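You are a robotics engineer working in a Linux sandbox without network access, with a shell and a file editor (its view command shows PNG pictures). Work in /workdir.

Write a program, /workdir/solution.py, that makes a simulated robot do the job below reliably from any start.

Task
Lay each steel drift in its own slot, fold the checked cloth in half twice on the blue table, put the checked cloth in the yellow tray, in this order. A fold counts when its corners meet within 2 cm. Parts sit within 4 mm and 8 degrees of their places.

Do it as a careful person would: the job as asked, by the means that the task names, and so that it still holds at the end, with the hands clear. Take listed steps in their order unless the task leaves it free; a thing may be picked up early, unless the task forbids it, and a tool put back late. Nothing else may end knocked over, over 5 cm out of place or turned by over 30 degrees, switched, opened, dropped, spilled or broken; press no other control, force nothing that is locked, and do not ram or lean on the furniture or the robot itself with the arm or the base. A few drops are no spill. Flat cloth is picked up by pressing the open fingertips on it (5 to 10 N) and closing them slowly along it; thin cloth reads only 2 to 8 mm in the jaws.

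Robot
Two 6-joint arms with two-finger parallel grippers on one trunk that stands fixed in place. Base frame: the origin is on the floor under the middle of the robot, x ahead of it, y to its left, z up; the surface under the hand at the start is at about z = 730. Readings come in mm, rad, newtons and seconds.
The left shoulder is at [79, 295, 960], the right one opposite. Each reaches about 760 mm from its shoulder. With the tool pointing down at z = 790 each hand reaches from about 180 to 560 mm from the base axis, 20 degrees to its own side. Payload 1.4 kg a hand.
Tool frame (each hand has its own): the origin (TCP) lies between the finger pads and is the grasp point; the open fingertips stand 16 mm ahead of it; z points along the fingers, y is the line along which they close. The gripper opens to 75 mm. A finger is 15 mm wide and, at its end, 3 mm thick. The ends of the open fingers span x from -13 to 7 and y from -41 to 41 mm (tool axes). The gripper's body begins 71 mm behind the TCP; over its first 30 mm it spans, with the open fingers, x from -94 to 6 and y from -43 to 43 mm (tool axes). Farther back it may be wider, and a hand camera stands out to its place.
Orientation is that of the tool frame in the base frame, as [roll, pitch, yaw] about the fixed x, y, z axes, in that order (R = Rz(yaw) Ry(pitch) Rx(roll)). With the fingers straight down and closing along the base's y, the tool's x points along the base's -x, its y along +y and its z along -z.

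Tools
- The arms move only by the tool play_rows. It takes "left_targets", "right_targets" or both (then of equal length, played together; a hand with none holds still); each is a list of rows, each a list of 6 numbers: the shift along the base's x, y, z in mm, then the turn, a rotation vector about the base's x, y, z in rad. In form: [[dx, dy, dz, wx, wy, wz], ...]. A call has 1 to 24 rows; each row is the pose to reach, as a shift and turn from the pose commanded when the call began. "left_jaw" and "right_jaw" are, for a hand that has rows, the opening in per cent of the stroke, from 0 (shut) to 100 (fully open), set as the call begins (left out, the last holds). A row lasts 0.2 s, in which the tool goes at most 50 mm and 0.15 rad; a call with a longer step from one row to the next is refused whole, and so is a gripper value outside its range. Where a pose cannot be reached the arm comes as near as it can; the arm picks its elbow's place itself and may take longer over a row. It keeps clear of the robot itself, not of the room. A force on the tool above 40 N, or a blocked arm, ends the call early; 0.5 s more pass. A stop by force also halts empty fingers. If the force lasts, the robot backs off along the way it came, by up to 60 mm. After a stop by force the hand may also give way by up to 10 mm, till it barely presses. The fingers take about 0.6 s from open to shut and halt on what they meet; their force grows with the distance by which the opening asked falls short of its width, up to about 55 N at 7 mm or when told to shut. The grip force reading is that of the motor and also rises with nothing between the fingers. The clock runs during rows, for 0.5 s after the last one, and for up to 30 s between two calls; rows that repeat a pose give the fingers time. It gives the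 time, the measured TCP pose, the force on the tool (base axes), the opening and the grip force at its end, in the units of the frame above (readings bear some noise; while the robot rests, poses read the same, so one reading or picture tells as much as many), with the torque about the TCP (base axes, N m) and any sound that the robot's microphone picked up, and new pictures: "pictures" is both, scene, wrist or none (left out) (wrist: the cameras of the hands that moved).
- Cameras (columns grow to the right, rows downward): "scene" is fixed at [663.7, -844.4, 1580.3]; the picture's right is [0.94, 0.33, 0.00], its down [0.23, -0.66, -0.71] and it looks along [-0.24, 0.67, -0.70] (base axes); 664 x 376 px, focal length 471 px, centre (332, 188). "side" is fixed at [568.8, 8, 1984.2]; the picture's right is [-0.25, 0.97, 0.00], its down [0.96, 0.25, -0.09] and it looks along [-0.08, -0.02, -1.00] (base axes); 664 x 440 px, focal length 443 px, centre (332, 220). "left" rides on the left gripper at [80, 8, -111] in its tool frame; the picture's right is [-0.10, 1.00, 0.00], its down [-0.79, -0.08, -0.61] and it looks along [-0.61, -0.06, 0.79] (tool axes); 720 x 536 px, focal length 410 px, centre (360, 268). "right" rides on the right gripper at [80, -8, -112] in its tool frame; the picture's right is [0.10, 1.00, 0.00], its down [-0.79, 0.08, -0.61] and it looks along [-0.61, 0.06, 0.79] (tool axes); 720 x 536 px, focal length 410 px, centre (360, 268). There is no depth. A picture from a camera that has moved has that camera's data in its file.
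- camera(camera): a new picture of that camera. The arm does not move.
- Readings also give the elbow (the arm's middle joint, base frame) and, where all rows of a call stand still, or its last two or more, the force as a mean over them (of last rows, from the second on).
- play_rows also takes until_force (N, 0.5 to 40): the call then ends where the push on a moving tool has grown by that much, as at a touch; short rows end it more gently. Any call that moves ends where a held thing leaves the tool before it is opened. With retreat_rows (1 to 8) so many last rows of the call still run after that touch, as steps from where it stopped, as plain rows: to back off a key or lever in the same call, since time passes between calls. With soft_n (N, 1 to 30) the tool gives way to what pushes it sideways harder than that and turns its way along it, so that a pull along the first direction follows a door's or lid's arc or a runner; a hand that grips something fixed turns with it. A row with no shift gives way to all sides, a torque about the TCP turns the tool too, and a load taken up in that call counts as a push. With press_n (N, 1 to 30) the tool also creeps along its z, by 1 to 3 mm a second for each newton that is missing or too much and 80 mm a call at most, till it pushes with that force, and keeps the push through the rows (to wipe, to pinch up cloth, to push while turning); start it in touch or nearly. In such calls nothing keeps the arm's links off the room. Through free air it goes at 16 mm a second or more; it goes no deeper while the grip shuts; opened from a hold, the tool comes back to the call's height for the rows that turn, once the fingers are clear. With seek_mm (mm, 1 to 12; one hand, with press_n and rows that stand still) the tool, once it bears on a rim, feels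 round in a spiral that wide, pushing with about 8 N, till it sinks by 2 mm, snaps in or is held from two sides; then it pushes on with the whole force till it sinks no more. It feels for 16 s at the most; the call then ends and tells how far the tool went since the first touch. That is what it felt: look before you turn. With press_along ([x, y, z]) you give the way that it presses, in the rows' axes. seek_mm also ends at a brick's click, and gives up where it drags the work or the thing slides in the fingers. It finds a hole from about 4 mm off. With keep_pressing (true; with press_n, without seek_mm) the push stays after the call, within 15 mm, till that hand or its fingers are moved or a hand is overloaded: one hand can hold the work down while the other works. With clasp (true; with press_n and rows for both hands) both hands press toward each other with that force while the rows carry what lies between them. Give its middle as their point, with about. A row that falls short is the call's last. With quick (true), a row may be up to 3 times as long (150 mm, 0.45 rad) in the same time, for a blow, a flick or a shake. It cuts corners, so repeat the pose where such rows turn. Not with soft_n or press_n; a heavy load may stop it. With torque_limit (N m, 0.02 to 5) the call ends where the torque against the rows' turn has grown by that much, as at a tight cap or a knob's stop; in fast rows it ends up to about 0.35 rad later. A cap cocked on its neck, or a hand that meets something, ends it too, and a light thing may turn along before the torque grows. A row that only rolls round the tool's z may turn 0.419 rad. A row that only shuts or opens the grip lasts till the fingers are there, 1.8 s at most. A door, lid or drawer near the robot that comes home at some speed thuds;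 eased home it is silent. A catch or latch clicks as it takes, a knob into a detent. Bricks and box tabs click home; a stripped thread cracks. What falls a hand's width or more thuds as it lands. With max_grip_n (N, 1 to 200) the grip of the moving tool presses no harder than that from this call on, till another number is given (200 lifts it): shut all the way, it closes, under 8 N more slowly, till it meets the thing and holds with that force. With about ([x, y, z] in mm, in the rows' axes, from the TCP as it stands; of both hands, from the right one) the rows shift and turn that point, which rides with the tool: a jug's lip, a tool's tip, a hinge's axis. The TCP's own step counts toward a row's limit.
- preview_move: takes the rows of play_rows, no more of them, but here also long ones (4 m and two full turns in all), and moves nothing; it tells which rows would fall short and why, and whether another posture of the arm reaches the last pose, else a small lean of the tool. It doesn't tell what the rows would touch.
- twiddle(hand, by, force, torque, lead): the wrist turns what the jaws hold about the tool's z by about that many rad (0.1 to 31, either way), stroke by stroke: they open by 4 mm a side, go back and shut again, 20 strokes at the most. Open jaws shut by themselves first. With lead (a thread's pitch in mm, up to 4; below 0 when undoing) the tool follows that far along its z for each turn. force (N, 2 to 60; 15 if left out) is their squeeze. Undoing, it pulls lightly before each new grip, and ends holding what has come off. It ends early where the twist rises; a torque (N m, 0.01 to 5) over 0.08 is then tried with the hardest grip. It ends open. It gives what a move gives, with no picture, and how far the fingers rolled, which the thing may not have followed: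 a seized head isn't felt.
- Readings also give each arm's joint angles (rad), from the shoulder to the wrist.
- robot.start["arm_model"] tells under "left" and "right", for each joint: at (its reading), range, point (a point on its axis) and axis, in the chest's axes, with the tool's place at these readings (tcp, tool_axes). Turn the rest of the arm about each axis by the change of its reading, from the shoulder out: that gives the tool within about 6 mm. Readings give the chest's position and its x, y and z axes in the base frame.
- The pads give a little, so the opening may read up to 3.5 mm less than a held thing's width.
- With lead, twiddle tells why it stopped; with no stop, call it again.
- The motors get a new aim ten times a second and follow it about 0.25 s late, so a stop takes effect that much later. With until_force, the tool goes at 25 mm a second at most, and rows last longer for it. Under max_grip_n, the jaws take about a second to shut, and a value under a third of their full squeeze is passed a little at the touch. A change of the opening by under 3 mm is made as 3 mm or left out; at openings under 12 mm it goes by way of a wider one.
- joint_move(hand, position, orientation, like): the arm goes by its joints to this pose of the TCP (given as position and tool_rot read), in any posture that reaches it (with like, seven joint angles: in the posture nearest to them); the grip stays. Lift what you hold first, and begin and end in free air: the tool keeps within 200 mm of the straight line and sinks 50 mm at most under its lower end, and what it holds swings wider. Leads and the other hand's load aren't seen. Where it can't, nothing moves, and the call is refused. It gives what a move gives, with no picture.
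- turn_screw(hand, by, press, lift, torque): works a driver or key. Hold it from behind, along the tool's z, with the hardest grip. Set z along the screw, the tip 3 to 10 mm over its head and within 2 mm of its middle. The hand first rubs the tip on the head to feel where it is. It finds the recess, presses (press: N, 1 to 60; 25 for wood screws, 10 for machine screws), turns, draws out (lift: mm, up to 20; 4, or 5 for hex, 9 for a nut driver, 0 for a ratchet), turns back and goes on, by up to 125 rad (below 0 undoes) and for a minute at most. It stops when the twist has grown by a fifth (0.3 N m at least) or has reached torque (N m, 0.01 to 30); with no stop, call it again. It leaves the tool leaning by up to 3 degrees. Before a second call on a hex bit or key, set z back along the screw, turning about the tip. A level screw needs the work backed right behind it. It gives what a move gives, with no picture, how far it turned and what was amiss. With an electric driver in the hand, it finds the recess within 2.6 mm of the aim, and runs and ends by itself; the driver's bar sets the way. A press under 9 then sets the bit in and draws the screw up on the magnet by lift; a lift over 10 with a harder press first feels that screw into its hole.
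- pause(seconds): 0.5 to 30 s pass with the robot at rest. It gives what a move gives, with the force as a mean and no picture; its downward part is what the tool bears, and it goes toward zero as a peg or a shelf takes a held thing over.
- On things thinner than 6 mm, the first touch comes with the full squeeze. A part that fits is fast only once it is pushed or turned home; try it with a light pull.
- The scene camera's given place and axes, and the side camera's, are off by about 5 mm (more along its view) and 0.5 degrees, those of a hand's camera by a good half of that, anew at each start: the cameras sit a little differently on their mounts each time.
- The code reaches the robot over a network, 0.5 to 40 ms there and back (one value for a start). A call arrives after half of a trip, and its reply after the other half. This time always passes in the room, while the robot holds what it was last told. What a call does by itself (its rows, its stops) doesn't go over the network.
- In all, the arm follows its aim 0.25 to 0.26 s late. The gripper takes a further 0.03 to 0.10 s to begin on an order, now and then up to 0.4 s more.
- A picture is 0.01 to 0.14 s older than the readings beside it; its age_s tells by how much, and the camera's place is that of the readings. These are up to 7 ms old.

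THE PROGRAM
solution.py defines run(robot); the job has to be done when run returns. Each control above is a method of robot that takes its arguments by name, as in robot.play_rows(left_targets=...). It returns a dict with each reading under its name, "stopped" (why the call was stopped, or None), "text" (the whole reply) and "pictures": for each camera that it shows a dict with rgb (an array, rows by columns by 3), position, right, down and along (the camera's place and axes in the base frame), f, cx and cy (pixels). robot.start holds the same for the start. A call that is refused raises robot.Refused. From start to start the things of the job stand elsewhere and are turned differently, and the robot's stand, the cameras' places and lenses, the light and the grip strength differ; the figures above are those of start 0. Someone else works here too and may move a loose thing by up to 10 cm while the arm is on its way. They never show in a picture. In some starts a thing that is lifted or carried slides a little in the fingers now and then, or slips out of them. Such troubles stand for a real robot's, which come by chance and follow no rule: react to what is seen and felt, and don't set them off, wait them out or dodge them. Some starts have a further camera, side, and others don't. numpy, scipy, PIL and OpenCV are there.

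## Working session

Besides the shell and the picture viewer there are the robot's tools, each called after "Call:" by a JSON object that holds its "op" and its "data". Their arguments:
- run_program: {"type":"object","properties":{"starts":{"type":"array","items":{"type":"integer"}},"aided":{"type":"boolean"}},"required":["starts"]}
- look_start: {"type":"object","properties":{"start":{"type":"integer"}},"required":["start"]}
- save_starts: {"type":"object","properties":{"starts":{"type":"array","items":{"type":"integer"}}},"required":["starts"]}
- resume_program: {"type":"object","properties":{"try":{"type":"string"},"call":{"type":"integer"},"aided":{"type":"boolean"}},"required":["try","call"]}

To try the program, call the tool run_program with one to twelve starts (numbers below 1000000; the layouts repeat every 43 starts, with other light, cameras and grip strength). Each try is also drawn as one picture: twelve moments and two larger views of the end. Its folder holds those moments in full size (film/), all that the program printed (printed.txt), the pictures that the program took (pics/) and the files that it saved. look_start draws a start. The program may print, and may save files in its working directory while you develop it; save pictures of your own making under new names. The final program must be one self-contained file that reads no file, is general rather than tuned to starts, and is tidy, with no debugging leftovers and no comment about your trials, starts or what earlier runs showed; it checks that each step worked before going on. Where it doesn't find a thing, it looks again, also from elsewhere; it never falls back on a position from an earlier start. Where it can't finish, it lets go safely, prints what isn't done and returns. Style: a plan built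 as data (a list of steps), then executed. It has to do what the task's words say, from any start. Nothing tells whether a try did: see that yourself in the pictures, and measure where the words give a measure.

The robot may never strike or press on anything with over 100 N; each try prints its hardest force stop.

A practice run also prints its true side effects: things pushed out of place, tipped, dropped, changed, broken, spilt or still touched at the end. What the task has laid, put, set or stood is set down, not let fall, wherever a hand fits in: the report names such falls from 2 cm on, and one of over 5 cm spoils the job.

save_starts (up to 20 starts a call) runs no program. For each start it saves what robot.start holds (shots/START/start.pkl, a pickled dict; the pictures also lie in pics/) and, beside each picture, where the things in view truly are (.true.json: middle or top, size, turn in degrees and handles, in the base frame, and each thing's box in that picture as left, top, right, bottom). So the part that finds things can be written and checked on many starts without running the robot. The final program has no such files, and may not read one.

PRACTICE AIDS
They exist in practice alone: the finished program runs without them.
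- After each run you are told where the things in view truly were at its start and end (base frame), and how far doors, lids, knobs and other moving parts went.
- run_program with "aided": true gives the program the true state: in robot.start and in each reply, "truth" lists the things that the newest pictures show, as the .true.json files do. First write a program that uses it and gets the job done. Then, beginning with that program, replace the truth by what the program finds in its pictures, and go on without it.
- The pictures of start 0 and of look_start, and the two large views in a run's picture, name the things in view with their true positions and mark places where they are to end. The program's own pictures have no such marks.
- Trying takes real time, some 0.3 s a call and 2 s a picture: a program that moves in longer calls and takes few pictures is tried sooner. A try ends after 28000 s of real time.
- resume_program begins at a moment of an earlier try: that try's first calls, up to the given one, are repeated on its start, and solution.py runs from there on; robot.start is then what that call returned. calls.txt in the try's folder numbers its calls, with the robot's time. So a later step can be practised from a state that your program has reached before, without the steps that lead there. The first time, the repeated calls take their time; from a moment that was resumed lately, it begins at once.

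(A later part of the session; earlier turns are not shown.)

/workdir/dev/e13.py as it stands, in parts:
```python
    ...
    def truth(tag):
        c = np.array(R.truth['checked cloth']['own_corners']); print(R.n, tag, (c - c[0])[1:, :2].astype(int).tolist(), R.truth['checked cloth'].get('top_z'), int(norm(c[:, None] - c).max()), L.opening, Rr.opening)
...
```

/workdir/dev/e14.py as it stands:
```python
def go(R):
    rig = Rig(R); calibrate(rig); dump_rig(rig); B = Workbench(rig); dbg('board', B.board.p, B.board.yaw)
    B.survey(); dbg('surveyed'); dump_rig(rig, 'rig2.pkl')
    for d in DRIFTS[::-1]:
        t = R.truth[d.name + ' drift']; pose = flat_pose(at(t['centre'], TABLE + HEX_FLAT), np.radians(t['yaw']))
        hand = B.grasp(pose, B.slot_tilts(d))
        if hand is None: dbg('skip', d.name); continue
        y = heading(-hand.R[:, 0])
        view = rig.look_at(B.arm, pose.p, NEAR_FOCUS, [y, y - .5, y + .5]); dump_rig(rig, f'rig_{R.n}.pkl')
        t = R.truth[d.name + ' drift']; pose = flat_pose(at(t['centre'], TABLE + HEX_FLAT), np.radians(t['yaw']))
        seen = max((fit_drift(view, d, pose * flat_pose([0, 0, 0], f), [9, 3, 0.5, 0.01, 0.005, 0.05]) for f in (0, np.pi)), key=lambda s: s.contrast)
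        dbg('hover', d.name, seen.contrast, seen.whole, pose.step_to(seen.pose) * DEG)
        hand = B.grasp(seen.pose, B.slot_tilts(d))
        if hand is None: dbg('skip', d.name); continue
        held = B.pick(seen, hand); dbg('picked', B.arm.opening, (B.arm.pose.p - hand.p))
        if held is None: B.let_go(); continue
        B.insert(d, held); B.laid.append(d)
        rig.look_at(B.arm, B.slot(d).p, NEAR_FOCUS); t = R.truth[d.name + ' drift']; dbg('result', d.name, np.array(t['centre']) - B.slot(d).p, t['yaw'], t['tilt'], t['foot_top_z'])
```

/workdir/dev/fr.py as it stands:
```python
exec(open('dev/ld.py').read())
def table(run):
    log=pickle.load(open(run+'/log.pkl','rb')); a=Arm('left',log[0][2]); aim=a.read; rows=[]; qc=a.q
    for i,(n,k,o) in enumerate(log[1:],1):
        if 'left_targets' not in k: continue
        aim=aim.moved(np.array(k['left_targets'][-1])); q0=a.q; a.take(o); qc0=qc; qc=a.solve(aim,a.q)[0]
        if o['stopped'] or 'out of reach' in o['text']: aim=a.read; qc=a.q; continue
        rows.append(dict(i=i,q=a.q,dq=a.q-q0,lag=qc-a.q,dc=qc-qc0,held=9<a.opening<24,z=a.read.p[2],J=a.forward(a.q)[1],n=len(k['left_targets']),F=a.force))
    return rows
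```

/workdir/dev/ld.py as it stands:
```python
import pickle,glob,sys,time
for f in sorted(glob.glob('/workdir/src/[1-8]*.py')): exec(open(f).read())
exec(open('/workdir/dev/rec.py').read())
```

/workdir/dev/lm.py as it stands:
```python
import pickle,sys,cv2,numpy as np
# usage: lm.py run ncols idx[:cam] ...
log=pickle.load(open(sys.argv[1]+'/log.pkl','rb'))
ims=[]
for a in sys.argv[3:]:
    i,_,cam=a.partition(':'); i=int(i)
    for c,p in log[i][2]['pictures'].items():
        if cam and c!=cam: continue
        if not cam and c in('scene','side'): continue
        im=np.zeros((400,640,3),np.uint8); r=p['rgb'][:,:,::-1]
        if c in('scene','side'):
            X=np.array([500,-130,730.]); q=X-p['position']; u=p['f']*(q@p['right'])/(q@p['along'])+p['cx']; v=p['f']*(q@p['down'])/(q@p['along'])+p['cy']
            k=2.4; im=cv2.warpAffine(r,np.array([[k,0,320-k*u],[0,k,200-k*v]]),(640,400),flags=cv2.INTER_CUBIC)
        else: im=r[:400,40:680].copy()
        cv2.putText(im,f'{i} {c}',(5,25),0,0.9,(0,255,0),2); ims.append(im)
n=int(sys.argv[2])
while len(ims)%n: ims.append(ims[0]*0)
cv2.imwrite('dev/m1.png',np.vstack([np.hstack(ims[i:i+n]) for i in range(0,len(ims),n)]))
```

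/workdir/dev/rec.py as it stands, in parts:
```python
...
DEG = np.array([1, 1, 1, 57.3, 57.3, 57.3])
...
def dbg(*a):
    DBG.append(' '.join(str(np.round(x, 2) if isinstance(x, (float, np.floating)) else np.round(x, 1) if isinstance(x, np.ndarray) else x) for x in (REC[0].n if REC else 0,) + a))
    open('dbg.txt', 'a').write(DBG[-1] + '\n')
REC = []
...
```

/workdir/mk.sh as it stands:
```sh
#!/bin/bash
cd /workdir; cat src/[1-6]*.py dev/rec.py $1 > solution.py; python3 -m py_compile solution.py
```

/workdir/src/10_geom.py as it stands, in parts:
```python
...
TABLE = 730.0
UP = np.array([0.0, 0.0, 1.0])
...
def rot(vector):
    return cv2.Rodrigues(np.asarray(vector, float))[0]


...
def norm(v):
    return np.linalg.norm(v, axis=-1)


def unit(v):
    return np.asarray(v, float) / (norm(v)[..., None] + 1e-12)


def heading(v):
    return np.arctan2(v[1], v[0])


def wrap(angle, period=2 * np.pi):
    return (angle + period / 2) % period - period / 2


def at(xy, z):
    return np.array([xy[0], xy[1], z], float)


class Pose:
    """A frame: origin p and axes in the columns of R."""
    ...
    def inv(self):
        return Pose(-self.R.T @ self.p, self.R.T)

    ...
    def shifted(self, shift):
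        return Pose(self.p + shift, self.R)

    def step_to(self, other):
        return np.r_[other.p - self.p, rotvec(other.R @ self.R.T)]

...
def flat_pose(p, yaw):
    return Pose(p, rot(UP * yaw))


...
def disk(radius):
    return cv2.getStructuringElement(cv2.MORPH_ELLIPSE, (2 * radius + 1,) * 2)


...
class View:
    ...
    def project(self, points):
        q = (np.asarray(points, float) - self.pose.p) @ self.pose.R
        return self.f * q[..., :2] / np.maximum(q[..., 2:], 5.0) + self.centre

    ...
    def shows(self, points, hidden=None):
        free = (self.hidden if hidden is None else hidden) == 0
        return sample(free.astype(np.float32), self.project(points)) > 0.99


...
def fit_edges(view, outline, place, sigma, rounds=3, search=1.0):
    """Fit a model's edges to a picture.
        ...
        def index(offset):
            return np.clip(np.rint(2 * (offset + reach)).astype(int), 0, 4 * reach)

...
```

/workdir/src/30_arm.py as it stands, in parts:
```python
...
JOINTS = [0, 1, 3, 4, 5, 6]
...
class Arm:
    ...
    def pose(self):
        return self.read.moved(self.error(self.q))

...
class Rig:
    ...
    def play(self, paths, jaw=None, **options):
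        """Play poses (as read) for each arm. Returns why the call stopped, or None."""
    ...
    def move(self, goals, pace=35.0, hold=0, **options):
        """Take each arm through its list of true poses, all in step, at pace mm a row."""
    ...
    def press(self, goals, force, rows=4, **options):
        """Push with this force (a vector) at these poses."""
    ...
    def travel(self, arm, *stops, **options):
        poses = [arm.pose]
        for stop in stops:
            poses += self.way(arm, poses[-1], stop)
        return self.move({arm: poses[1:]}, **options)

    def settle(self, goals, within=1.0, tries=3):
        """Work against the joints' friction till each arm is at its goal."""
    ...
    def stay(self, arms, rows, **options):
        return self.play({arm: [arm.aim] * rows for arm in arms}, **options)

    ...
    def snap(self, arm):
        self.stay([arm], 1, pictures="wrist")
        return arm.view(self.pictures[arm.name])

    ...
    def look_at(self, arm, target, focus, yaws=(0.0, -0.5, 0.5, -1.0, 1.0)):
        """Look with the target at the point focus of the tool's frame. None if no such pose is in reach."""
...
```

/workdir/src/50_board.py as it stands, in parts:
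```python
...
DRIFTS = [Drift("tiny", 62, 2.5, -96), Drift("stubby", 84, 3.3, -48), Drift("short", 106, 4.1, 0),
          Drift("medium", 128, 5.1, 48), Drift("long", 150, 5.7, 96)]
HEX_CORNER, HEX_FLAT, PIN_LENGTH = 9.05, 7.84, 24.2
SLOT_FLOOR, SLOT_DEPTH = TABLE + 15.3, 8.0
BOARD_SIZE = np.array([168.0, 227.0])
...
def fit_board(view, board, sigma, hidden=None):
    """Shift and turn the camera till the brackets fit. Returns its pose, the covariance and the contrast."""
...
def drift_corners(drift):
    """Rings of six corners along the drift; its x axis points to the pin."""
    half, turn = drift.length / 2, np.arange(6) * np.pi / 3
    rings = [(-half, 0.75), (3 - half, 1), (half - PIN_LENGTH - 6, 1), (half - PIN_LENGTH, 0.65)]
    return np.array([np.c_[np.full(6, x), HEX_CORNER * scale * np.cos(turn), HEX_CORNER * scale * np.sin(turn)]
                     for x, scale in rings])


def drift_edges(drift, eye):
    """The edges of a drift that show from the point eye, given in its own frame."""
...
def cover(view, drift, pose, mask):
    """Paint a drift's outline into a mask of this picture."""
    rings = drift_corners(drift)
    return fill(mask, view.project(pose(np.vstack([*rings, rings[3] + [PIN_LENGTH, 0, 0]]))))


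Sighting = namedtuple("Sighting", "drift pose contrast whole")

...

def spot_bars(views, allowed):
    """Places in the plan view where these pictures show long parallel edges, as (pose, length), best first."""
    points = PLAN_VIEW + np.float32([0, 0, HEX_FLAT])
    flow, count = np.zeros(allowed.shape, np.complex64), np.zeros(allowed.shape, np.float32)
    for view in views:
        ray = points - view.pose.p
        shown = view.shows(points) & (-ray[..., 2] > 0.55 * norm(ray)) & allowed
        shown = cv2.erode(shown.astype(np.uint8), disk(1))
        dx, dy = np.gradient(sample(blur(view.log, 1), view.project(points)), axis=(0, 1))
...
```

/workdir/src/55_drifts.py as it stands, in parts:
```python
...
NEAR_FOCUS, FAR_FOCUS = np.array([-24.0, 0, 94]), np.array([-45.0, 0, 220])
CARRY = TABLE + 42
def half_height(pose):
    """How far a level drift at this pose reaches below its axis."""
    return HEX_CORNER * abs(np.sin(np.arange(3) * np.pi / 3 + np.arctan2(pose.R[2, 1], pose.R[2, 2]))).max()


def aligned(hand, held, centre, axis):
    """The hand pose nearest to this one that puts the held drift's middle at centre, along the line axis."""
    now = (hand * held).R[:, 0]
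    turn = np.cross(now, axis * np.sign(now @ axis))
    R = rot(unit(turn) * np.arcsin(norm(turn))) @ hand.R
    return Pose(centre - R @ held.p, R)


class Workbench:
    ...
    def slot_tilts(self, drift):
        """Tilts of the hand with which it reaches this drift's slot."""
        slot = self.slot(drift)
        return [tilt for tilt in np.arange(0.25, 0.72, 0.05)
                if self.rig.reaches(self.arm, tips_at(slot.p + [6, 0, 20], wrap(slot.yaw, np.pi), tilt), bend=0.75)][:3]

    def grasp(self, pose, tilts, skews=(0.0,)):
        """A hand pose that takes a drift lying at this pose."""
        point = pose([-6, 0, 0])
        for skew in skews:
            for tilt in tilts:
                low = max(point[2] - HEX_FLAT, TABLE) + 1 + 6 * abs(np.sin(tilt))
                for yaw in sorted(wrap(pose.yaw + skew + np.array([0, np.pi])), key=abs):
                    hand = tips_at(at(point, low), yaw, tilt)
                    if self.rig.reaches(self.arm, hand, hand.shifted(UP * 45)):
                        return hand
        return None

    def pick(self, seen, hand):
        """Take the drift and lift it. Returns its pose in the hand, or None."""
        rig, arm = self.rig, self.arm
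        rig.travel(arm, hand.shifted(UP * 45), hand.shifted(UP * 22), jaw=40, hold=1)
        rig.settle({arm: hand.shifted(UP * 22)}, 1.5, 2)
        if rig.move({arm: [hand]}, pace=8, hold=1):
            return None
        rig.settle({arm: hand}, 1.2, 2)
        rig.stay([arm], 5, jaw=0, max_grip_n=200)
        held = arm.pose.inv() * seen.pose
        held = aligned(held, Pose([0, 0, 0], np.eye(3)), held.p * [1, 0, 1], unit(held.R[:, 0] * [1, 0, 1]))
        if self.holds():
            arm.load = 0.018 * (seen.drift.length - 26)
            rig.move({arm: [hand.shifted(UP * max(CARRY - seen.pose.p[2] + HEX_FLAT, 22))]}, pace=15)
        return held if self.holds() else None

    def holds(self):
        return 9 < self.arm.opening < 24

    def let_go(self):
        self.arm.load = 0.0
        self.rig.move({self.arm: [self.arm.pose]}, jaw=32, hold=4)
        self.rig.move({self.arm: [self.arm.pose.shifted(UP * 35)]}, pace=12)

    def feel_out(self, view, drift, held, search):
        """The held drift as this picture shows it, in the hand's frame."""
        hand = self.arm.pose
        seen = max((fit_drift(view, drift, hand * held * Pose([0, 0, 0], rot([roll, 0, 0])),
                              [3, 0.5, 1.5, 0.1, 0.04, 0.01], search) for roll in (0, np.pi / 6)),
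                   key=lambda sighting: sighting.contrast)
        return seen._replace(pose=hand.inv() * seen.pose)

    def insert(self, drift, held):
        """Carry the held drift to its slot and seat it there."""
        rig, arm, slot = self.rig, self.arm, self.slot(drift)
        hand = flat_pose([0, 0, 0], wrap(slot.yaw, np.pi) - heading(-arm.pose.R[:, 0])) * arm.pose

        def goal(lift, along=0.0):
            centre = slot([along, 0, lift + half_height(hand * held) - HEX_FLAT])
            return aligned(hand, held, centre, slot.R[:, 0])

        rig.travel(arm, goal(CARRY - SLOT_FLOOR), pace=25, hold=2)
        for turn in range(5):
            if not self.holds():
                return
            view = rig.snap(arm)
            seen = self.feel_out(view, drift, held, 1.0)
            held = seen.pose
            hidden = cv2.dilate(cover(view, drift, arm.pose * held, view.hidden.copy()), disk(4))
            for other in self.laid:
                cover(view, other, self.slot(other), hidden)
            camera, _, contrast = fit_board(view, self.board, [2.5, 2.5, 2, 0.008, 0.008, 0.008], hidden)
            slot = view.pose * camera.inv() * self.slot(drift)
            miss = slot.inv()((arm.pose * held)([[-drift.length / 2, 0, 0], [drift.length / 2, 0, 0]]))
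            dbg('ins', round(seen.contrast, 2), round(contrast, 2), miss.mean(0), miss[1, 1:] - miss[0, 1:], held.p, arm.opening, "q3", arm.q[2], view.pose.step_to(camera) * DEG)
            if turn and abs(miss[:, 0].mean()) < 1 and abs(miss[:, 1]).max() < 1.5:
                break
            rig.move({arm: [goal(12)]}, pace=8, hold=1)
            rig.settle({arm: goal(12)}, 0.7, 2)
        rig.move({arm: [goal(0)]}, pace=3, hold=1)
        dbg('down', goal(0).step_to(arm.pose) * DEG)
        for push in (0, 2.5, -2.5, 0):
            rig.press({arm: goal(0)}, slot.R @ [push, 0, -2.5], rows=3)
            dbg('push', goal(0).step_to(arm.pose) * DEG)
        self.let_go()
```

View /workdir/dev/m1.png

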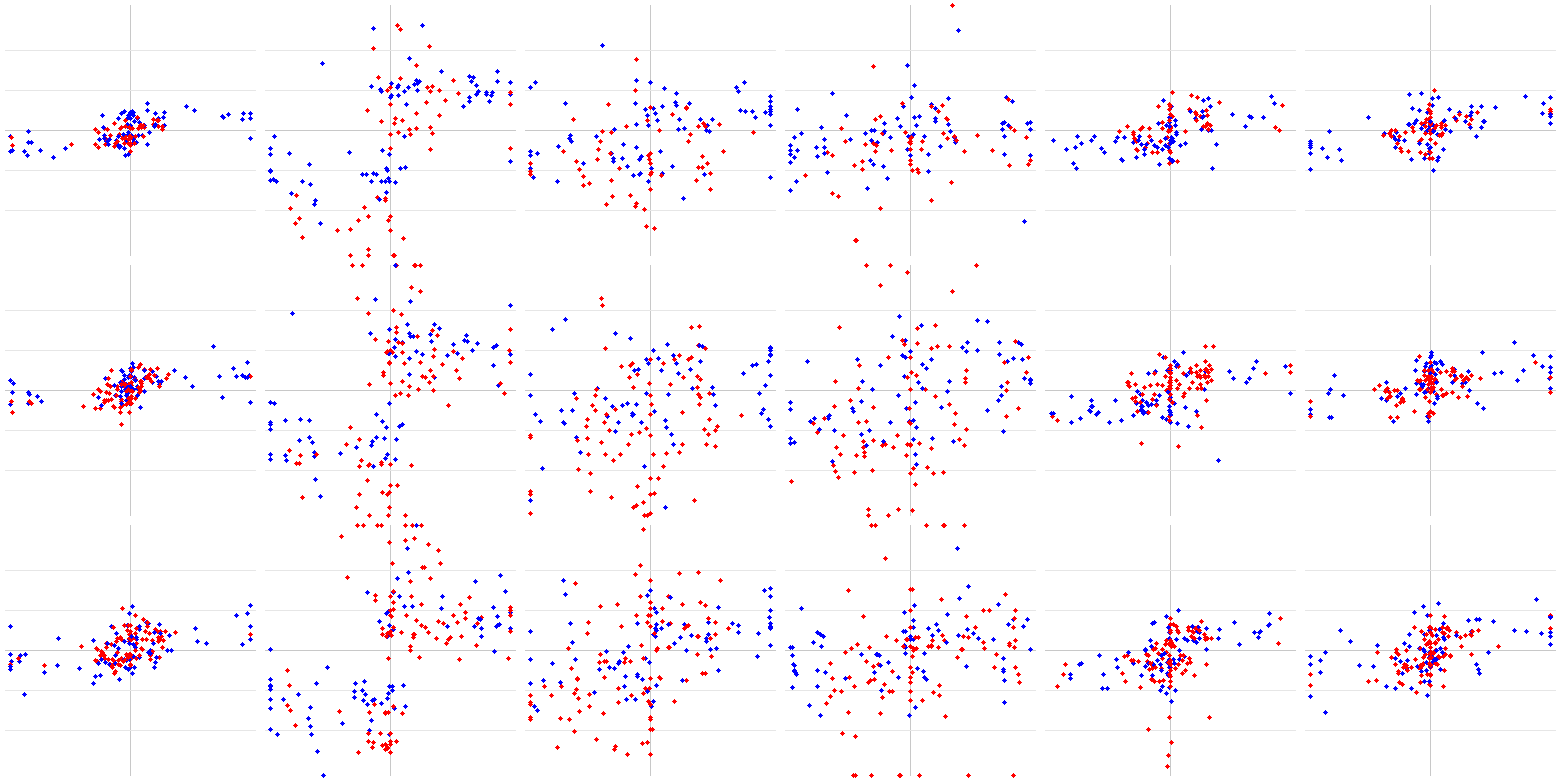

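```bash
cd /workdir; cat > dev/t26.py <<'E'
exec(open('dev/fr.py').read())
T=table(sys.argv[1]); log=pickle.load(open(sys.argv[1]+'/log.pkl','rb'))
for t in T:
    if int(sys.argv[2])<=t['i']<=int(sys.argv[3]):
        i=t['i']; r=(np.array(log[i][2]['left_joint angles'])-log[i-1][2]['left_joint angles'])[JOINTS]
        f=lambda v:' '.join('%4d'%round(x*1000) for x in v[:4])
        print(i,'n%2d'%t['n'],'dc',f(t['dc']),'| dq',f(t['dq']),'| rep',f(r),'| lag',f(t['lag']),'| F',t['F'])
E
python3 dev/t26.py runs/020_start0 86 112
```

```text
86 n 3 dc    7 -153  -39  188 | dq    4 -144  -39  190 | rep    4 -144  -38  188 | lag    2  -20   -8    0 | F [ 0.9 -0.8 -2.5]
87 n17 dc -359  885 -1513  596 | dq -353  858 -1509  603 | rep -353  858 -1512  606 | lag   -4    6  -11   -8 | F [-2.5 -0.2 -1.8]
88 n 1 dc    0    0    0    0 | dq    0    0    0    0 | rep    0    0    0    0 | lag   -4    6  -11   -8 | F [-2.2  0.4 -1.6]
89 n 4 dc   -5   17   46  -59 | dq   -5   16   40  -61 | rep   -5   16   40  -61 | lag   -4    7   -5   -6 | F [ 0.9 -0.1 -1.4]
90 n 2 dc   -1    1  -12    0 | dq   -2    8  -13    8 | rep   -2    7  -10    7 | lag   -3    1   -5  -13 | F [-2.5 -0.2 -0.4]
91 n 2 dc    1  -28   12   -8 | dq   -1   -5   14  -11 | rep    0   -4   10  -11 | lag   -2  -23   -7  -10 | F [-0.1 -0.6 -1.4]
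92 n 1 dc    0    0    0    0 | dq    0    0    0    0 | rep    0    0    0    0 | lag   -2  -23   -6  -10 | F [-0.6  0.  -2. ]
93 n 2 dc    8   -3  -13   18 | dq    5    1   -7   10 | rep    4    0   -5   11 | lag    1  -27  -13   -3 | F [-0.7 -0.1 -2.4]
94 n 2 dc   -6   -5   -2   -8 | dq   -5   -7   -4   -5 | rep   -6   -3   -9   -2 | lag    0  -25  -10   -5 | F [-0.6 -0.4 -1.5]
95 n 2 dc    6   28   14    1 | dq    4    1    7   -4 | rep    6   -2   13   -9 | lag    2    2   -3   -1 | F [ 0.5 -0.5 -0.9]
96 n 1 dc    0    0    0    0 | dq    1   -3   10   -4 | rep    0    0    5    0 | lag    1    5  -13    3 | F [ 0.2  0.1 -1. ]
97 n 2 dc    4    3  -10    8 | dq    3    3   -7    5 | rep    3    2   -2    2 | lag    3    4  -17    6 | F [-0.6  0.5 -1. ]
98 n 2 dc    0   -1   -4    3 | dq    1    1   -2    6 | rep    0    0   -2    5 | lag    1    3  -19    3 | F [-1.6  0.9 -0.4]
99 n 2 dc   -1   -2   -2  -12 | dq   -1    2  -14   -6 | rep    0    0  -12   -5 | lag    1   -1   -7   -3 | F [-0.1 -0.1 -2.6]
100 n 1 dc    0    0    0    0 | dq    0    0    0    0 | rep    0    2    0    0 | lag    1   -1   -7   -3 | F [ 0.4  0.4 -0.9]
101 n 2 dc   -1  -22   19    0 | dq   -2   -3    6    0 | rep   -2   -2    2    2 | lag    2  -19    5   -3 | F [ 1.2  0.  -1.5]
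102 n 2 dc    1    1    4    0 | dq    2   -1   21   -5 | rep    2   -4   24   -7 | lag    1  -17  -11    3 | F [ 2.1  0.3 -2.8]
103 n 2 dc    0   21  -16    5 | dq    0    4   -9    9 | rep    0    4   -8   10 | lag    0    0  -19   -2 | F [-2.9  0.  -1.4]
104 n 1 dc    0    0    0    0 | dq    0    1   -2    1 | rep    0    0   -2    0 | lag    1   -1  -16   -3 | F [-1.4  0.2 -0.6]
105 n 3 dc    1 -106  197 -196 | dq    0  -80  181 -188 | rep    0  -79  180 -188 | lag    2  -27   -1  -11 | F [ 2.7  0.2 -2. ]
106 n 2 dc    1   -6   -1   -4 | dq    1    0   -3    3 | rep    0    0   -4    3 | lag    3  -34    1  -18 | F [ 0.7 -0.6 -2.2]
107 n 2 dc    1   -7    2   -6 | dq    0   -7    0   -4 | rep    0   -8    4   -7 | lag    4  -33    2  -20 | F [ 0.9 -0.1 -2.3]
108 n12 dc    1   54   14  -33 | dq    3   12   15  -36 | rep    4   12   14  -36 | lag    1   10    2  -17 | F [-2.5  0.9  0.7]
109 n 4 dc   -4   17    7   25 | dq   -1    1   -2    4 | rep   -2    3   -7    9 | lag   -1   26   10    5 | F [-1.4  0.3  3.4]
110 n 4 dc   -2   -7  -17  -47 | dq   -2    3   -7  -14 | rep   -2    0    0  -20 | lag   -1   16   -1  -28 | F [-1.2 -0.5  0.6]
111 n 4 dc    5   13   29   88 | dq    3   -2    7    8 | rep    4    0    5    9 | lag    1   32   21   53 | F [2.3 0.2 4. ]
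112 n 4 dc   -2   -7  -11  -41 | dq   -2    1   -2    0 | rep   -2    0   -2    0 | lag    0   24   12   12 | F [ 0.  -0.4  4.8]
```

```bash
cd /workdir; python3 - <<'E'
s=open('src/55_drifts.py').read()
old=s[s.index('    def insert(self'):]
new='''    def insert(self, drift, held):
        """Carry the held drift to its slot, dip its near end in, draw it to the slot's end and lay it level."""
        rig, arm, slot = self.rig, self.arm, self.slot(drift)
        hand = flat_pose([0, 0, 0], wrap(slot.yaw, np.pi) - heading(-arm.pose.R[:, 0])) * arm.pose
        ahead, dip = np.sign(slot.R[0, 0]), 7 + 0.04 * drift.length

        def goal(along, lift, dip):
            centre = slot([ahead * along, 0, lift + dip / 2 + half_height(hand * held) - HEX_FLAT])
            return aligned(hand, held, centre, unit(slot.R @ [ahead * drift.length, 0, dip]))

        rig.travel(arm, goal(6, CARRY - SLOT_FLOOR - 3, dip / 2), pace=25, hold=2)
        for turn in range(3):
            if not self.holds():
                return
            view = rig.snap(arm)
            seen = self.feel_out(view, drift, held, 1.0 + turn)
            hidden = cv2.dilate(cover(view, drift, arm.pose * seen.pose, view.hidden.copy()), disk(4))
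            for other in self.laid:
                cover(view, other, self.slot(other), hidden)
            camera, _, contrast = fit_board(view, self.board, np.repeat([2.5, 0.008], 3) * (1 + turn), hidden)
            dbg('ins', round(seen.contrast, 2), round(contrast, 2), seen.pose.p, arm.opening, "q3", arm.q[2], view.pose.step_to(camera) * DEG)
            if contrast > 0.55 and seen.contrast > 0.45:
                held, slot = seen.pose, view.pose * camera.inv() * self.slot(drift)
                break
        rig.move({arm: [goal(5, 10, dip), goal(5, 0, dip)]}, pace=5, hold=1)
        dbg('down', goal(5, 0, dip).step_to(arm.pose) * DEG)
        for along, tip, push in ((4, dip, 0), (-1.4, dip, 4.5), (-1.4, 0, 3)):
            rig.press({arm: goal(along, 0, tip)}, slot.R @ [-ahead * push, 0, -2.5], rows=5)
            dbg('push', goal(along, 0, tip).step_to(arm.pose) * DEG)
        self.let_go()
'''
s=s.replace(old,new).replace('pose([-6, 0, 0])','pose([-5, 0, 0])')
open('src/55_drifts.py','w').write(s)
E
./mk.sh dev/e14.py
```

```text
(no output)
```

Call:
{"op": "run_program", "data": {"starts": [15,21,33], "aided": true}}

```text
start 15: the program ran to its end; ended at 216 s after 128 calls; force stops 0; side effects: none; picture: runs/021_start15/film.png
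truly, at the start (base frame, mm): long drift middle [309.0, 207.0, 738.0], turned -90.0 degrees; medium drift middle [432.0, 151.0, 738.0], turned 84.0 degrees; short drift middle [485.0, 90.0, 738.0], turned -90.0 degrees; stubby drift middle [552.0, 370.0, 738.0], turned -169.0 degrees; tiny drift middle [386.0, 50.0, 738.0], turned -167.0 degrees; checked cloth middle [574.0, -138.0, 731.0], its own corners [[404.0, 4.0, 731.0], [435.0, -310.0, 731.0], [747.0, -280.0, 731.0], [718.0, 34.0, 731.0]], 100% lying open; blue table top [595.0, -65.0, 730.0], turned -90.0 degrees; yellow tray top [439.0, -448.0, 734.0], turned -93.0 degrees; yellow tray middle [439.0, -448.0, 745.0], turned -93.0 degrees
truly, at the end (base frame, mm): long drift middle [630.0, 286.0, 754.0], turned 0.0 degrees; medium drift middle [629.0, 238.0, 754.0], turned 0.0 degrees; short drift middle [629.0, 191.0, 754.0], turned 0.0 degrees; stubby drift middle [629.0, 143.0, 754.0], turned 180.0 degrees; tiny drift middle [631.0, 95.0, 755.0], turned -180.0 degrees; checked cloth middle [574.0, -138.0, 731.0], its own corners [[404.0, 4.0, 731.0], [435.0, -310.0, 731.0], [747.0, -280.0, 731.0], [718.0, 34.0, 731.0]], 100% lying open; blue table top [595.0, -65.0, 730.0], turned -90.0 degrees; yellow tray top [439.0, -448.0, 734.0], turned -93.0 degrees; yellow tray middle [439.0, -448.0, 745.0], turned -93.0 degrees
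truly, parts that move: door turns from 0 (shut) to 100 (open) degrees: 0 at the start, 0 to 0 on the way, 0 at the end

start 21: the program ran to its end; ended at 188 s after 119 calls; force stops 1, the hardest at 40 N; side effects: none; picture: runs/021_start21/film.png
truly, at the start (base frame, mm): long drift middle [411.0, 333.0, 738.0], turned -94.0 degrees; medium drift middle [276.0, 190.0, 738.0], turned 83.0 degrees; short drift middle [334.0, 220.0, 738.0], turned -89.0 degrees; stubby drift middle [289.0, 422.0, 738.0], turned -81.0 degrees; tiny drift middle [336.0, 382.0, 738.0], turned 85.0 degrees; checked cloth middle [435.0, -35.0, 731.0], its own corners [[262.0, 103.0, 731.0], [300.0, -210.0, 731.0], [612.0, -173.0, 731.0], [575.0, 141.0, 731.0]], 100% lying open; blue table top [495.0, 35.0, 730.0], turned -90.0 degrees; yellow tray top [471.0, -320.0, 734.0], turned -88.0 degrees; yellow tray middle [471.0, -320.0, 745.0], turned -88.0 degrees
truly, at the end (base frame, mm): long drift middle [529.0, 386.0, 754.0], turned -180.0 degrees; medium drift middle [271.0, 207.0, 738.0], turned 84.0 degrees; short drift middle [529.0, 291.0, 754.0], turned 0.0 degrees; stubby drift middle [530.0, 243.0, 754.0], turned 179.0 degrees; tiny drift middle [316.0, 326.0, 738.0], turned 87.0 degrees; checked cloth middle [435.0, -35.0, 731.0], its own corners [[262.0, 103.0, 731.0], [300.0, -210.0, 731.0], [612.0, -173.0, 731.0], [575.0, 141.0, 731.0]], 100% lying open; blue table top [495.0, 35.0, 730.0], turned -90.0 degrees; yellow tray top [471.0, -320.0, 734.0], turned -88.0 degrees; yellow tray middle [471.0, -320.0, 745.0], turned -88.0 degrees
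  STOP 63 stopped in row 4 (left hand): the held thing left the tool; the commanded pose is now the measured one
  STOP 84 stopped in row 1 (left hand): the force on the tool passed its limit at 40 N (the readings are from after the stop); the commanded pose is now the measured one

start 33: the program ran to its end; ended at 216 s after 124 calls; force stops 0; side effects: none; picture: runs/021_start33/film.png
truly, at the start (base frame, mm): long drift middle [395.0, 266.0, 738.0], turned -91.0 degrees; medium drift middle [386.0, 436.0, 738.0], turned 67.0 degrees; short drift middle [496.0, 245.0, 738.0], turned -88.0 degrees; stubby drift middle [335.0, 284.0, 738.0], turned 84.0 degrees; tiny drift middle [487.0, 463.0, 738.0], turned -118.0 degrees; checked cloth middle [586.0, 34.0, 731.0], its own corners [[435.0, 196.0, 731.0], [427.0, -120.0, 731.0], [740.0, -128.0, 731.0], [750.0, 187.0, 731.0]], 100% lying open; blue table top [595.0, 85.0, 730.0], turned -90.0 degrees; yellow tray top [474.0, -305.0, 734.0], turned -86.0 degrees; yellow tray middle [474.0, -305.0, 745.0], turned -86.0 degrees
truly, at the end (base frame, mm): long drift middle [629.0, 435.0, 754.0], turned -180.0 degrees; medium drift middle [629.0, 387.0, 754.0], turned 0.0 degrees; short drift middle [629.0, 341.0, 754.0], turned 0.0 degrees; stubby drift middle [629.0, 292.0, 754.0], turned 0.0 degrees; tiny drift middle [629.0, 243.0, 754.0], turned -180.0 degrees; checked cloth middle [586.0, 34.0, 731.0], its own corners [[435.0, 196.0, 731.0], [427.0, -120.0, 731.0], [740.0, -128.0, 731.0], [750.0, 187.0, 731.0]], 100% lying open; blue table top [595.0, 85.0, 730.0], turned -90.0 degrees; yellow tray top [474.0, -305.0, 734.0], turned -86.0 degrees; yellow tray middle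 [474.0, -305.0, 745.0], turned -86.0 degrees
```

```bash
cd /workdir; f(){ sed 's/  */ /g;s/\[ /[/g' | cut -c1-150; }; tail -9 runs/021_start15/dbg.txt | f; echo; sed -n 3,40p runs/021_start21/dbg.txt | f; python3 dev/lm.py runs/021_start15 2 128; cp dev/m1.png dev/m2.png
```

```text
110 result stubby [-11.3 3.4 0.9] 180.0 0 [746.0, 762.0]
112 hover tiny 0.6 True [9.2 -0.6 0.1 -0.1 -0.1 0.4]
118 picked 16.7 [-0.1 0.7 41. ]
120 ins 0.58 0.84 [4.9 0.3 8. ] 16.7 q3 0.95 [-0.9 -1.5 -0.2 -0.2 -0.2 -0.3]
121 down [-1.3 0.5 0.7 0.3 0. -0.1]
122 push [-0.2 0.6 -0.9 0.1 -0.2 0. ]
123 push [0.1 -2.4 -2.7 0.2 -0.4 -0.1]
124 push [-1.4 -1.9 6.6 1.1 -0.9 -0.1]
128 result tiny [-8.9 3.4 1.9] -180.0 12 [741.0, 769.0]

36 hover long 0.56 True [16.5 -0.3 -0.3 -0. 0.1 -0.9]
44 picked 17.0 [-0.4 0.6 42.9]
46 ins 0.56 0.73 [6. 0.1 11. ] 17.0 q3 1.38 [-0. 0. -0.2 -0.1 0.2 0. ]
47 down [-3.1 -0.2 -1.7 -0. 0.5 -0.2]
48 push [-2.5 -0.9 -3.3 -0.1 0.6 -0.3]
49 push [-3.4 0.4 -6.7 0.1 0.8 0.2]
50 push [-2.6 0.4 -0.9 -0.6 0.1 0.1]
54 result long [-18.2 2. 0.9] -180.0 0 [746.0, 762.0]
56 hover medium 0.53 True [17.1 5.7 0.5 -0.2 0.3 180. ]
63 picked 0.0 [4.3 0.3 44. ]
67 hover short 0.5 True [16.6 6.1 0.2 -0.1 0. 179.4]
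75 picked 16.9 [1.1 -0.2 41.1]
77 ins 0.42 0.78 [3.8 -0.3 9.9] 16.9 q3 1.45 [0.2 -0.7 0.4 -0.1 0. 0. ]
78 ins 0.42 0.79 [3.7 -0.3 10. ] 16.9 q3 1.45 [0.3 -0.8 0.5 -0.1 0. 0. ]
79 ins 0.42 0.79 [3.8 -0.2 9.8] 16.9 q3 1.45 [0.2 -0.7 0.5 -0.1 0. 0. ]
80 down [0.7 1.6 0.8 0. -0.1 0.3]
81 push [0.8 -0.1 -0.1 0. -0.1 0. ]
82 push [-8.2 -0.5 -3.2 0. 2. -0. ]
83 push [-8.1 -0.4 0.5 0. 1.1 0.1]
87 result short [-17.4 3. 0.9] 0.0 0 [746.0, 762.0]
89 hover stubby 0.29 True [10.2 -5.5 0. -0. 0. -179.2]
96 picked 16.8 [-0.6 -1.2 40.7]
98 ins 0.33 0.81 [-2.1 0.7 11.5] 16.8 q3 1.51 [0. 0.5 0.4 0. -0. 0.2]
99 ins 0.34 0.81 [-2.3 0.7 11.9] 16.8 q3 1.51 [-0. 0.5 0.4 0. -0. 0.2]
100 ins 0.32 0.81 [-1.4 0.7 11.1] 16.8 q3 1.51 [0. 0.4 0.4 0.1 -0. 0.3]
101 down [-2. -0.1 -1.1 0.4 0.2 -0.1]
102 push [-0.9 1.2 -1.9 0.3 0.2 -0. ]
103 push [-3.6 0.5 -4.5 0.3 0.9 -0.1]
104 push [-5.6 2.1 -0.2 0.7 0.7 -0. ]
108 result stubby [-16. 3. 0.9] 179.0 0 [746.0, 762.0]
110 hover tiny 0.27 True [8.3 3.3 0. 0. -0. 0.8]
117 picked 0.0 [-0.7 0.8 -0.6]
```

```bash
cd /workdir; python3 - <<'E'
import pickle,cv2,numpy as np
ims=[]
for run,i in (('021_start15',120),('021_start15',128),('021_start21',77),('021_start21',56)):
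    log=pickle.load(open(f'runs/{run}/log.pkl','rb')); ims.append(log[i][2]['pictures']['left']['rgb'][:380,110:610,::-1])
cv2.imwrite('dev/m1.png',np.vstack([np.hstack(ims[:2]),np.hstack(ims[2:])]))
for i in range(59,65): o=log[i][2]; print(i,o['left_position'],o['left_tool_rot'],o['left_gripper_width'],o['left_ft_force'])
for i in range(82,87): o=log[i][2]; print(i,o['left_position'],o['left_tool_rot'],o['left_gripper_width'],o['left_ft_force'])
E
```

```text
59 [270.8, 202.6, 750.1] [3.128, 0.251, 1.538] 40.0 [-0.3, 0.5, 0.2]
60 [278.3, 199.9, 753.1] [3.1, 0.257, 1.541] 40.0 [1.3, -0.8, -1.4]
61 [270.9, 202.1, 750.5] [3.121, 0.246, 1.539] 40.0 [0.1, -0.5, 1.2]
62 [271.3, 202.1, 750.4] [3.119, 0.246, 1.538] 17.0 [-0.3, 0.4, 1.5]
63 [277.8, 202.8, 795.6] [3.107, 0.251, 1.532] 0.0 [-0.3, 0.0, -0.9]
64 [277.6, 202.6, 795.4] [3.107, 0.249, 1.532] 32.0 [-0.9, -0.4, -0.1]
82 [522.6, 289.2, 770.9] [-3.126, 0.365, -3.044] 16.9 [4.5, 0.4, 3.2]
83 [523.8, 288.9, 768.1] [-3.136, 0.276, -3.047] 16.9 [-1.6, 0.1, 4.2]
84 [521.3, 289.4, 765.3] [-3.138, 0.258, -3.049] 31.9 [-1.0, 0.1, 1.1]
85 [517.3, 289.5, 797.2] [-3.14, 0.242, -3.049] 31.9 [0.1, -0.7, -1.8]
86 [494.7, 288.0, 843.1] [3.133, 0.14, -3.046] 75.0 [-2.5, -0.5, 0.3]
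```

View /workdir/dev/m1.png

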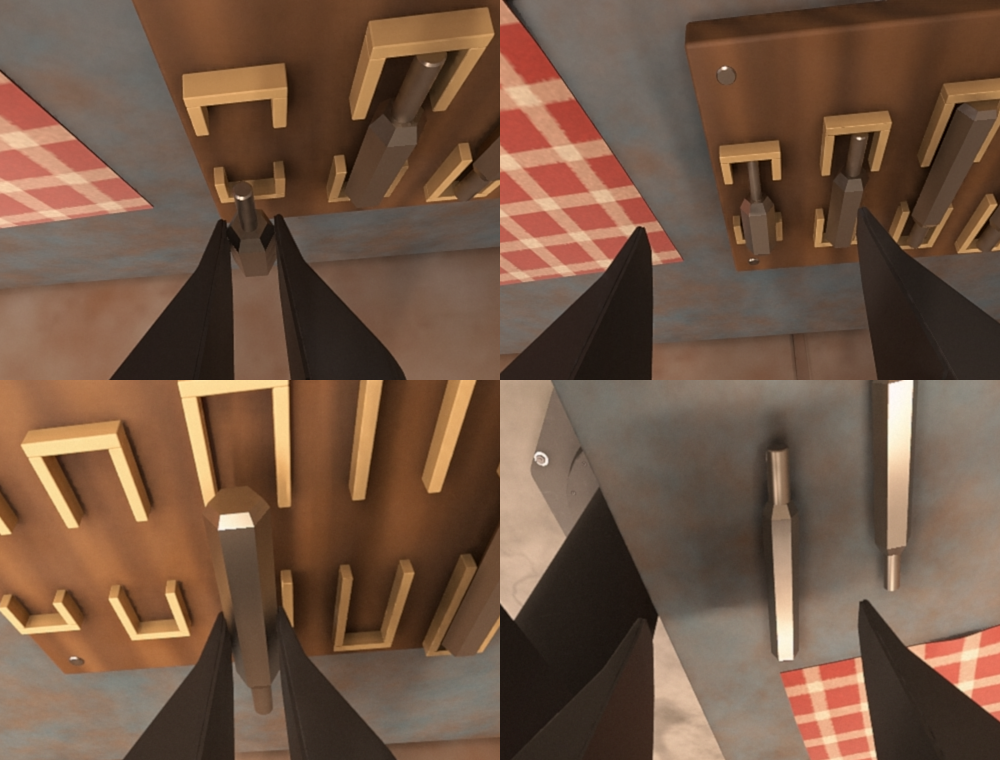

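```bash
cd /workdir; python3 - <<'E'
s=open('src/50_board.py').read()
s=s.replace('TABLE + 15.3, 8.0','TABLE + 16.0, 8.0')
old=s[s.index('Sighting = namedtuple'):s.index('def spot_bars')]
new='''Sighting = namedtuple("Sighting", "drift pose contrast evidence")


def fit_drift(view, drift, pose, sigma, search=1.0, above=0.0):
    """Fit a drift near this pose, by its edges above a height; sigma is for shifts and turns along its own axes."""
    def placed(x):
        return pose * Pose(x[:3], rot(x[3:]))

    def outline(x):
        edges = drift_edges(drift, placed(x).inv()(view.pose.p))
        edges = edges[(view.shows(placed(x)(edges)) & (placed(x)(edges)[..., 2] > above)).all(1)]
        return edges, np.zeros(len(edges))

    step, _, edges, found = fit_edges(view, outline, lambda x, e: view.project(placed(x)(e)), sigma, search=search)
    if len(edges) < 10:
        return Sighting(drift, pose, 0.0, 0.0)
    along, half = edges[..., 0].mean(1), drift.length / 2
    parts = [along < 3.5 - half, (along > 3.5 - half) & (along < half - 31), abs(along - half + 27) < 4,
             along > half - 22]
    contrast = np.mean([found[part].mean() for part in parts if part.sum() > 2] or [0.0])
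    return Sighting(drift, placed(step), contrast, norm(edges[:, 1] - edges[:, 0]) @ (found - 0.35))


'''
s=s.replace(old,new); open('src/50_board.py','w').write(s)
s=open('src/55_drifts.py').read()
s=s.replace('''                low = max(point[2] - HEX_FLAT, TABLE) + 1 + 6 * abs(np.sin(tilt))''','''                low = max(point[2] - HEX_FLAT, TABLE) + 6 * abs(np.sin(tilt))''')
s=s.replace('''                for yaw in sorted(wrap(pose.yaw + skew + np.array([0, np.pi])), key=abs):''','''                for yaw in pose.yaw + skew + np.array([0, np.pi]):''')
s=s.replace('''        rig.settle({arm: hand}, 1.2, 2)
''','''        rig.press({arm: hand}, -1.5 * UP, rows=2)
''')
s=s.replace('''        return [tilt for tilt in np.arange(0.25, 0.72, 0.05)''','''        return [tilt - dip_of(drift) for tilt in np.arange(0.35, 0.82, 0.05)''')
s=s.replace('''def aligned(''','''def dip_of(drift):
    """The slope at which a drift goes into its slot."""
    return 0.03 + 10 / drift.length


def aligned(''')
s=s.replace('''        self.arm.load = 0.0
        self.rig.move({self.arm: [self.arm.pose]}, jaw=32, hold=4)
''','''        self.arm.load = 0.0
        self.rig.play({self.arm: [self.arm.read] * 2})
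        self.rig.stay([self.arm], 4, jaw=30)
''')
old=s[s.index('    def insert(self'):]
new='''    def board_in(self, view, spread, *in_front):
        """The board where this picture shows it, or None."""
        hidden = view.hidden.copy()
        for drift, pose in [*in_front] + [(drift, self.slot(drift)) for drift in self.laid]:
            cover(view, drift, pose, hidden)
        camera, _, contrast = fit_board(view, self.board, np.repeat([2.5, 0.008], 3) * spread,
                                        cv2.dilate(hidden, disk(2)))
        dbg('board_in', contrast, view.pose.step_to(camera) * DEG)
        return view.pose * camera.inv() * self.board if contrast > 0.55 else None

    def insert(self, drift, held):
        """Carry the held drift to its slot, dip its near end in, draw it to the slot's end and let go."""
        rig, arm, slot = self.rig, self.arm, self.slot(drift)
        hand = flat_pose([0, 0, 0], wrap(slot.yaw, np.pi) - heading(-arm.pose.R[:, 0])) * arm.pose
        ahead, dip = np.sign(slot.R[0, 0]), dip_of(drift)

        def goal(along, lift):
            axis = slot.R @ [ahead * np.cos(dip), 0, np.sin(dip)]
            sloped = aligned(hand, held, slot([ahead * along, 0, 0]), axis)
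            tip = (sloped * held)([drift.length / 2, 0, 0])[2] - drift.pin
            lowest = min((sloped * held)(drift_corners(drift))[..., 2].min(), tip)
            return sloped.shifted(UP * (slot.p[2] - HEX_FLAT + lift - lowest))

        rig.travel(arm, goal(6, CARRY - SLOT_FLOOR - 3), pace=25, hold=2)
        for spread in (1, 2, 3):
            if not self.holds():
                return
            view = rig.snap(arm)
            seen = self.feel_out(view, drift, held, spread)
            board = self.board_in(view, spread, (drift, arm.pose * seen.pose))
            if board and seen.contrast > 0.3:
                slot = board * self.board.inv() * slot
                T = REC[0].truth; true = np.array(T[drift.name + ' drift']['centre']) - T['blue table']['top'] - [35, 255 + drift.slot, 23.84]
                dbg('ins', seen.contrast, 'fit', (arm.pose * seen.pose).p - slot.p - true, 'exp', (arm.pose * held).p - slot.p - true, np.degrees(np.arcsin([(arm.pose * h).R[2, 0] for h in (seen.pose, held)])), T[drift.name + ' drift']['tilt'], held.p)
                held = seen.pose
                break
        rig.move({arm: [goal(5, 10), goal(5, 0)]}, pace=5, hold=1)
        for along, push, weight in ((4, 0, 2), (-1.4, 5, 1.5), (-1.4, 6, 0.5)):
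            rig.press({arm: goal(along, 0)}, slot.R @ [-ahead * push, 0, -weight], rows=4)
            dbg('push', goal(along, 0).step_to(arm.pose) * DEG)
        self.let_go()

    def seated(self, drift):
        """Whether a look at its slot shows the drift lying flat in it."""
        view = self.rig.look_at(self.arm, self.slot(drift).p, NEAR_FOCUS)
        board = view and self.board_in(view, 1.5, (drift, self.slot(drift)))
        if not board:
            return False
        slot = board * self.board.inv() * self.slot(drift)
        seen = max((fit_drift(view, drift, slot * flat_pose([0, 0, 0], turn), [3, 1, 1, 0.05, 0.05, 0.02],
                              above=slot.p[2] - 3) for turn in (0, np.pi)), key=lambda sighting: sighting.evidence)
        ends = slot.inv()(seen.pose([[-drift.length / 2, 0, 0], [drift.length / 2, 0, 0]]))
        dbg('seated', seen.contrast, seen.evidence, ends.mean(0), ends[:, 2])
        return True
'''
s=s.replace(old,new); open('src/55_drifts.py','w').write(s)
s=open('dev/e14.py').read()
s=s.replace("    for d in DRIFTS[::-1]:","    off = at(B.board.p[:2] - R.truth['blue table']['top'][:2] - [35, 255], 0)\n    for d in DRIFTS[::-1]:").replace("at(t['centre'], TABLE + HEX_FLAT)","at(t['centre'], TABLE + HEX_FLAT) + off").replace("seen.whole","seen.evidence")
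s=s.replace("rig.look_at(B.arm, B.slot(d).p, NEAR_FOCUS);","B.seated(d);").replace("np.array(t['centre']) - B.slot(d).p","np.array(t['centre']) + off - B.slot(d).p")
open('dev/e14.py','w').write(s)
E
./mk.sh dev/e14.py
```

```text
(no output)
```

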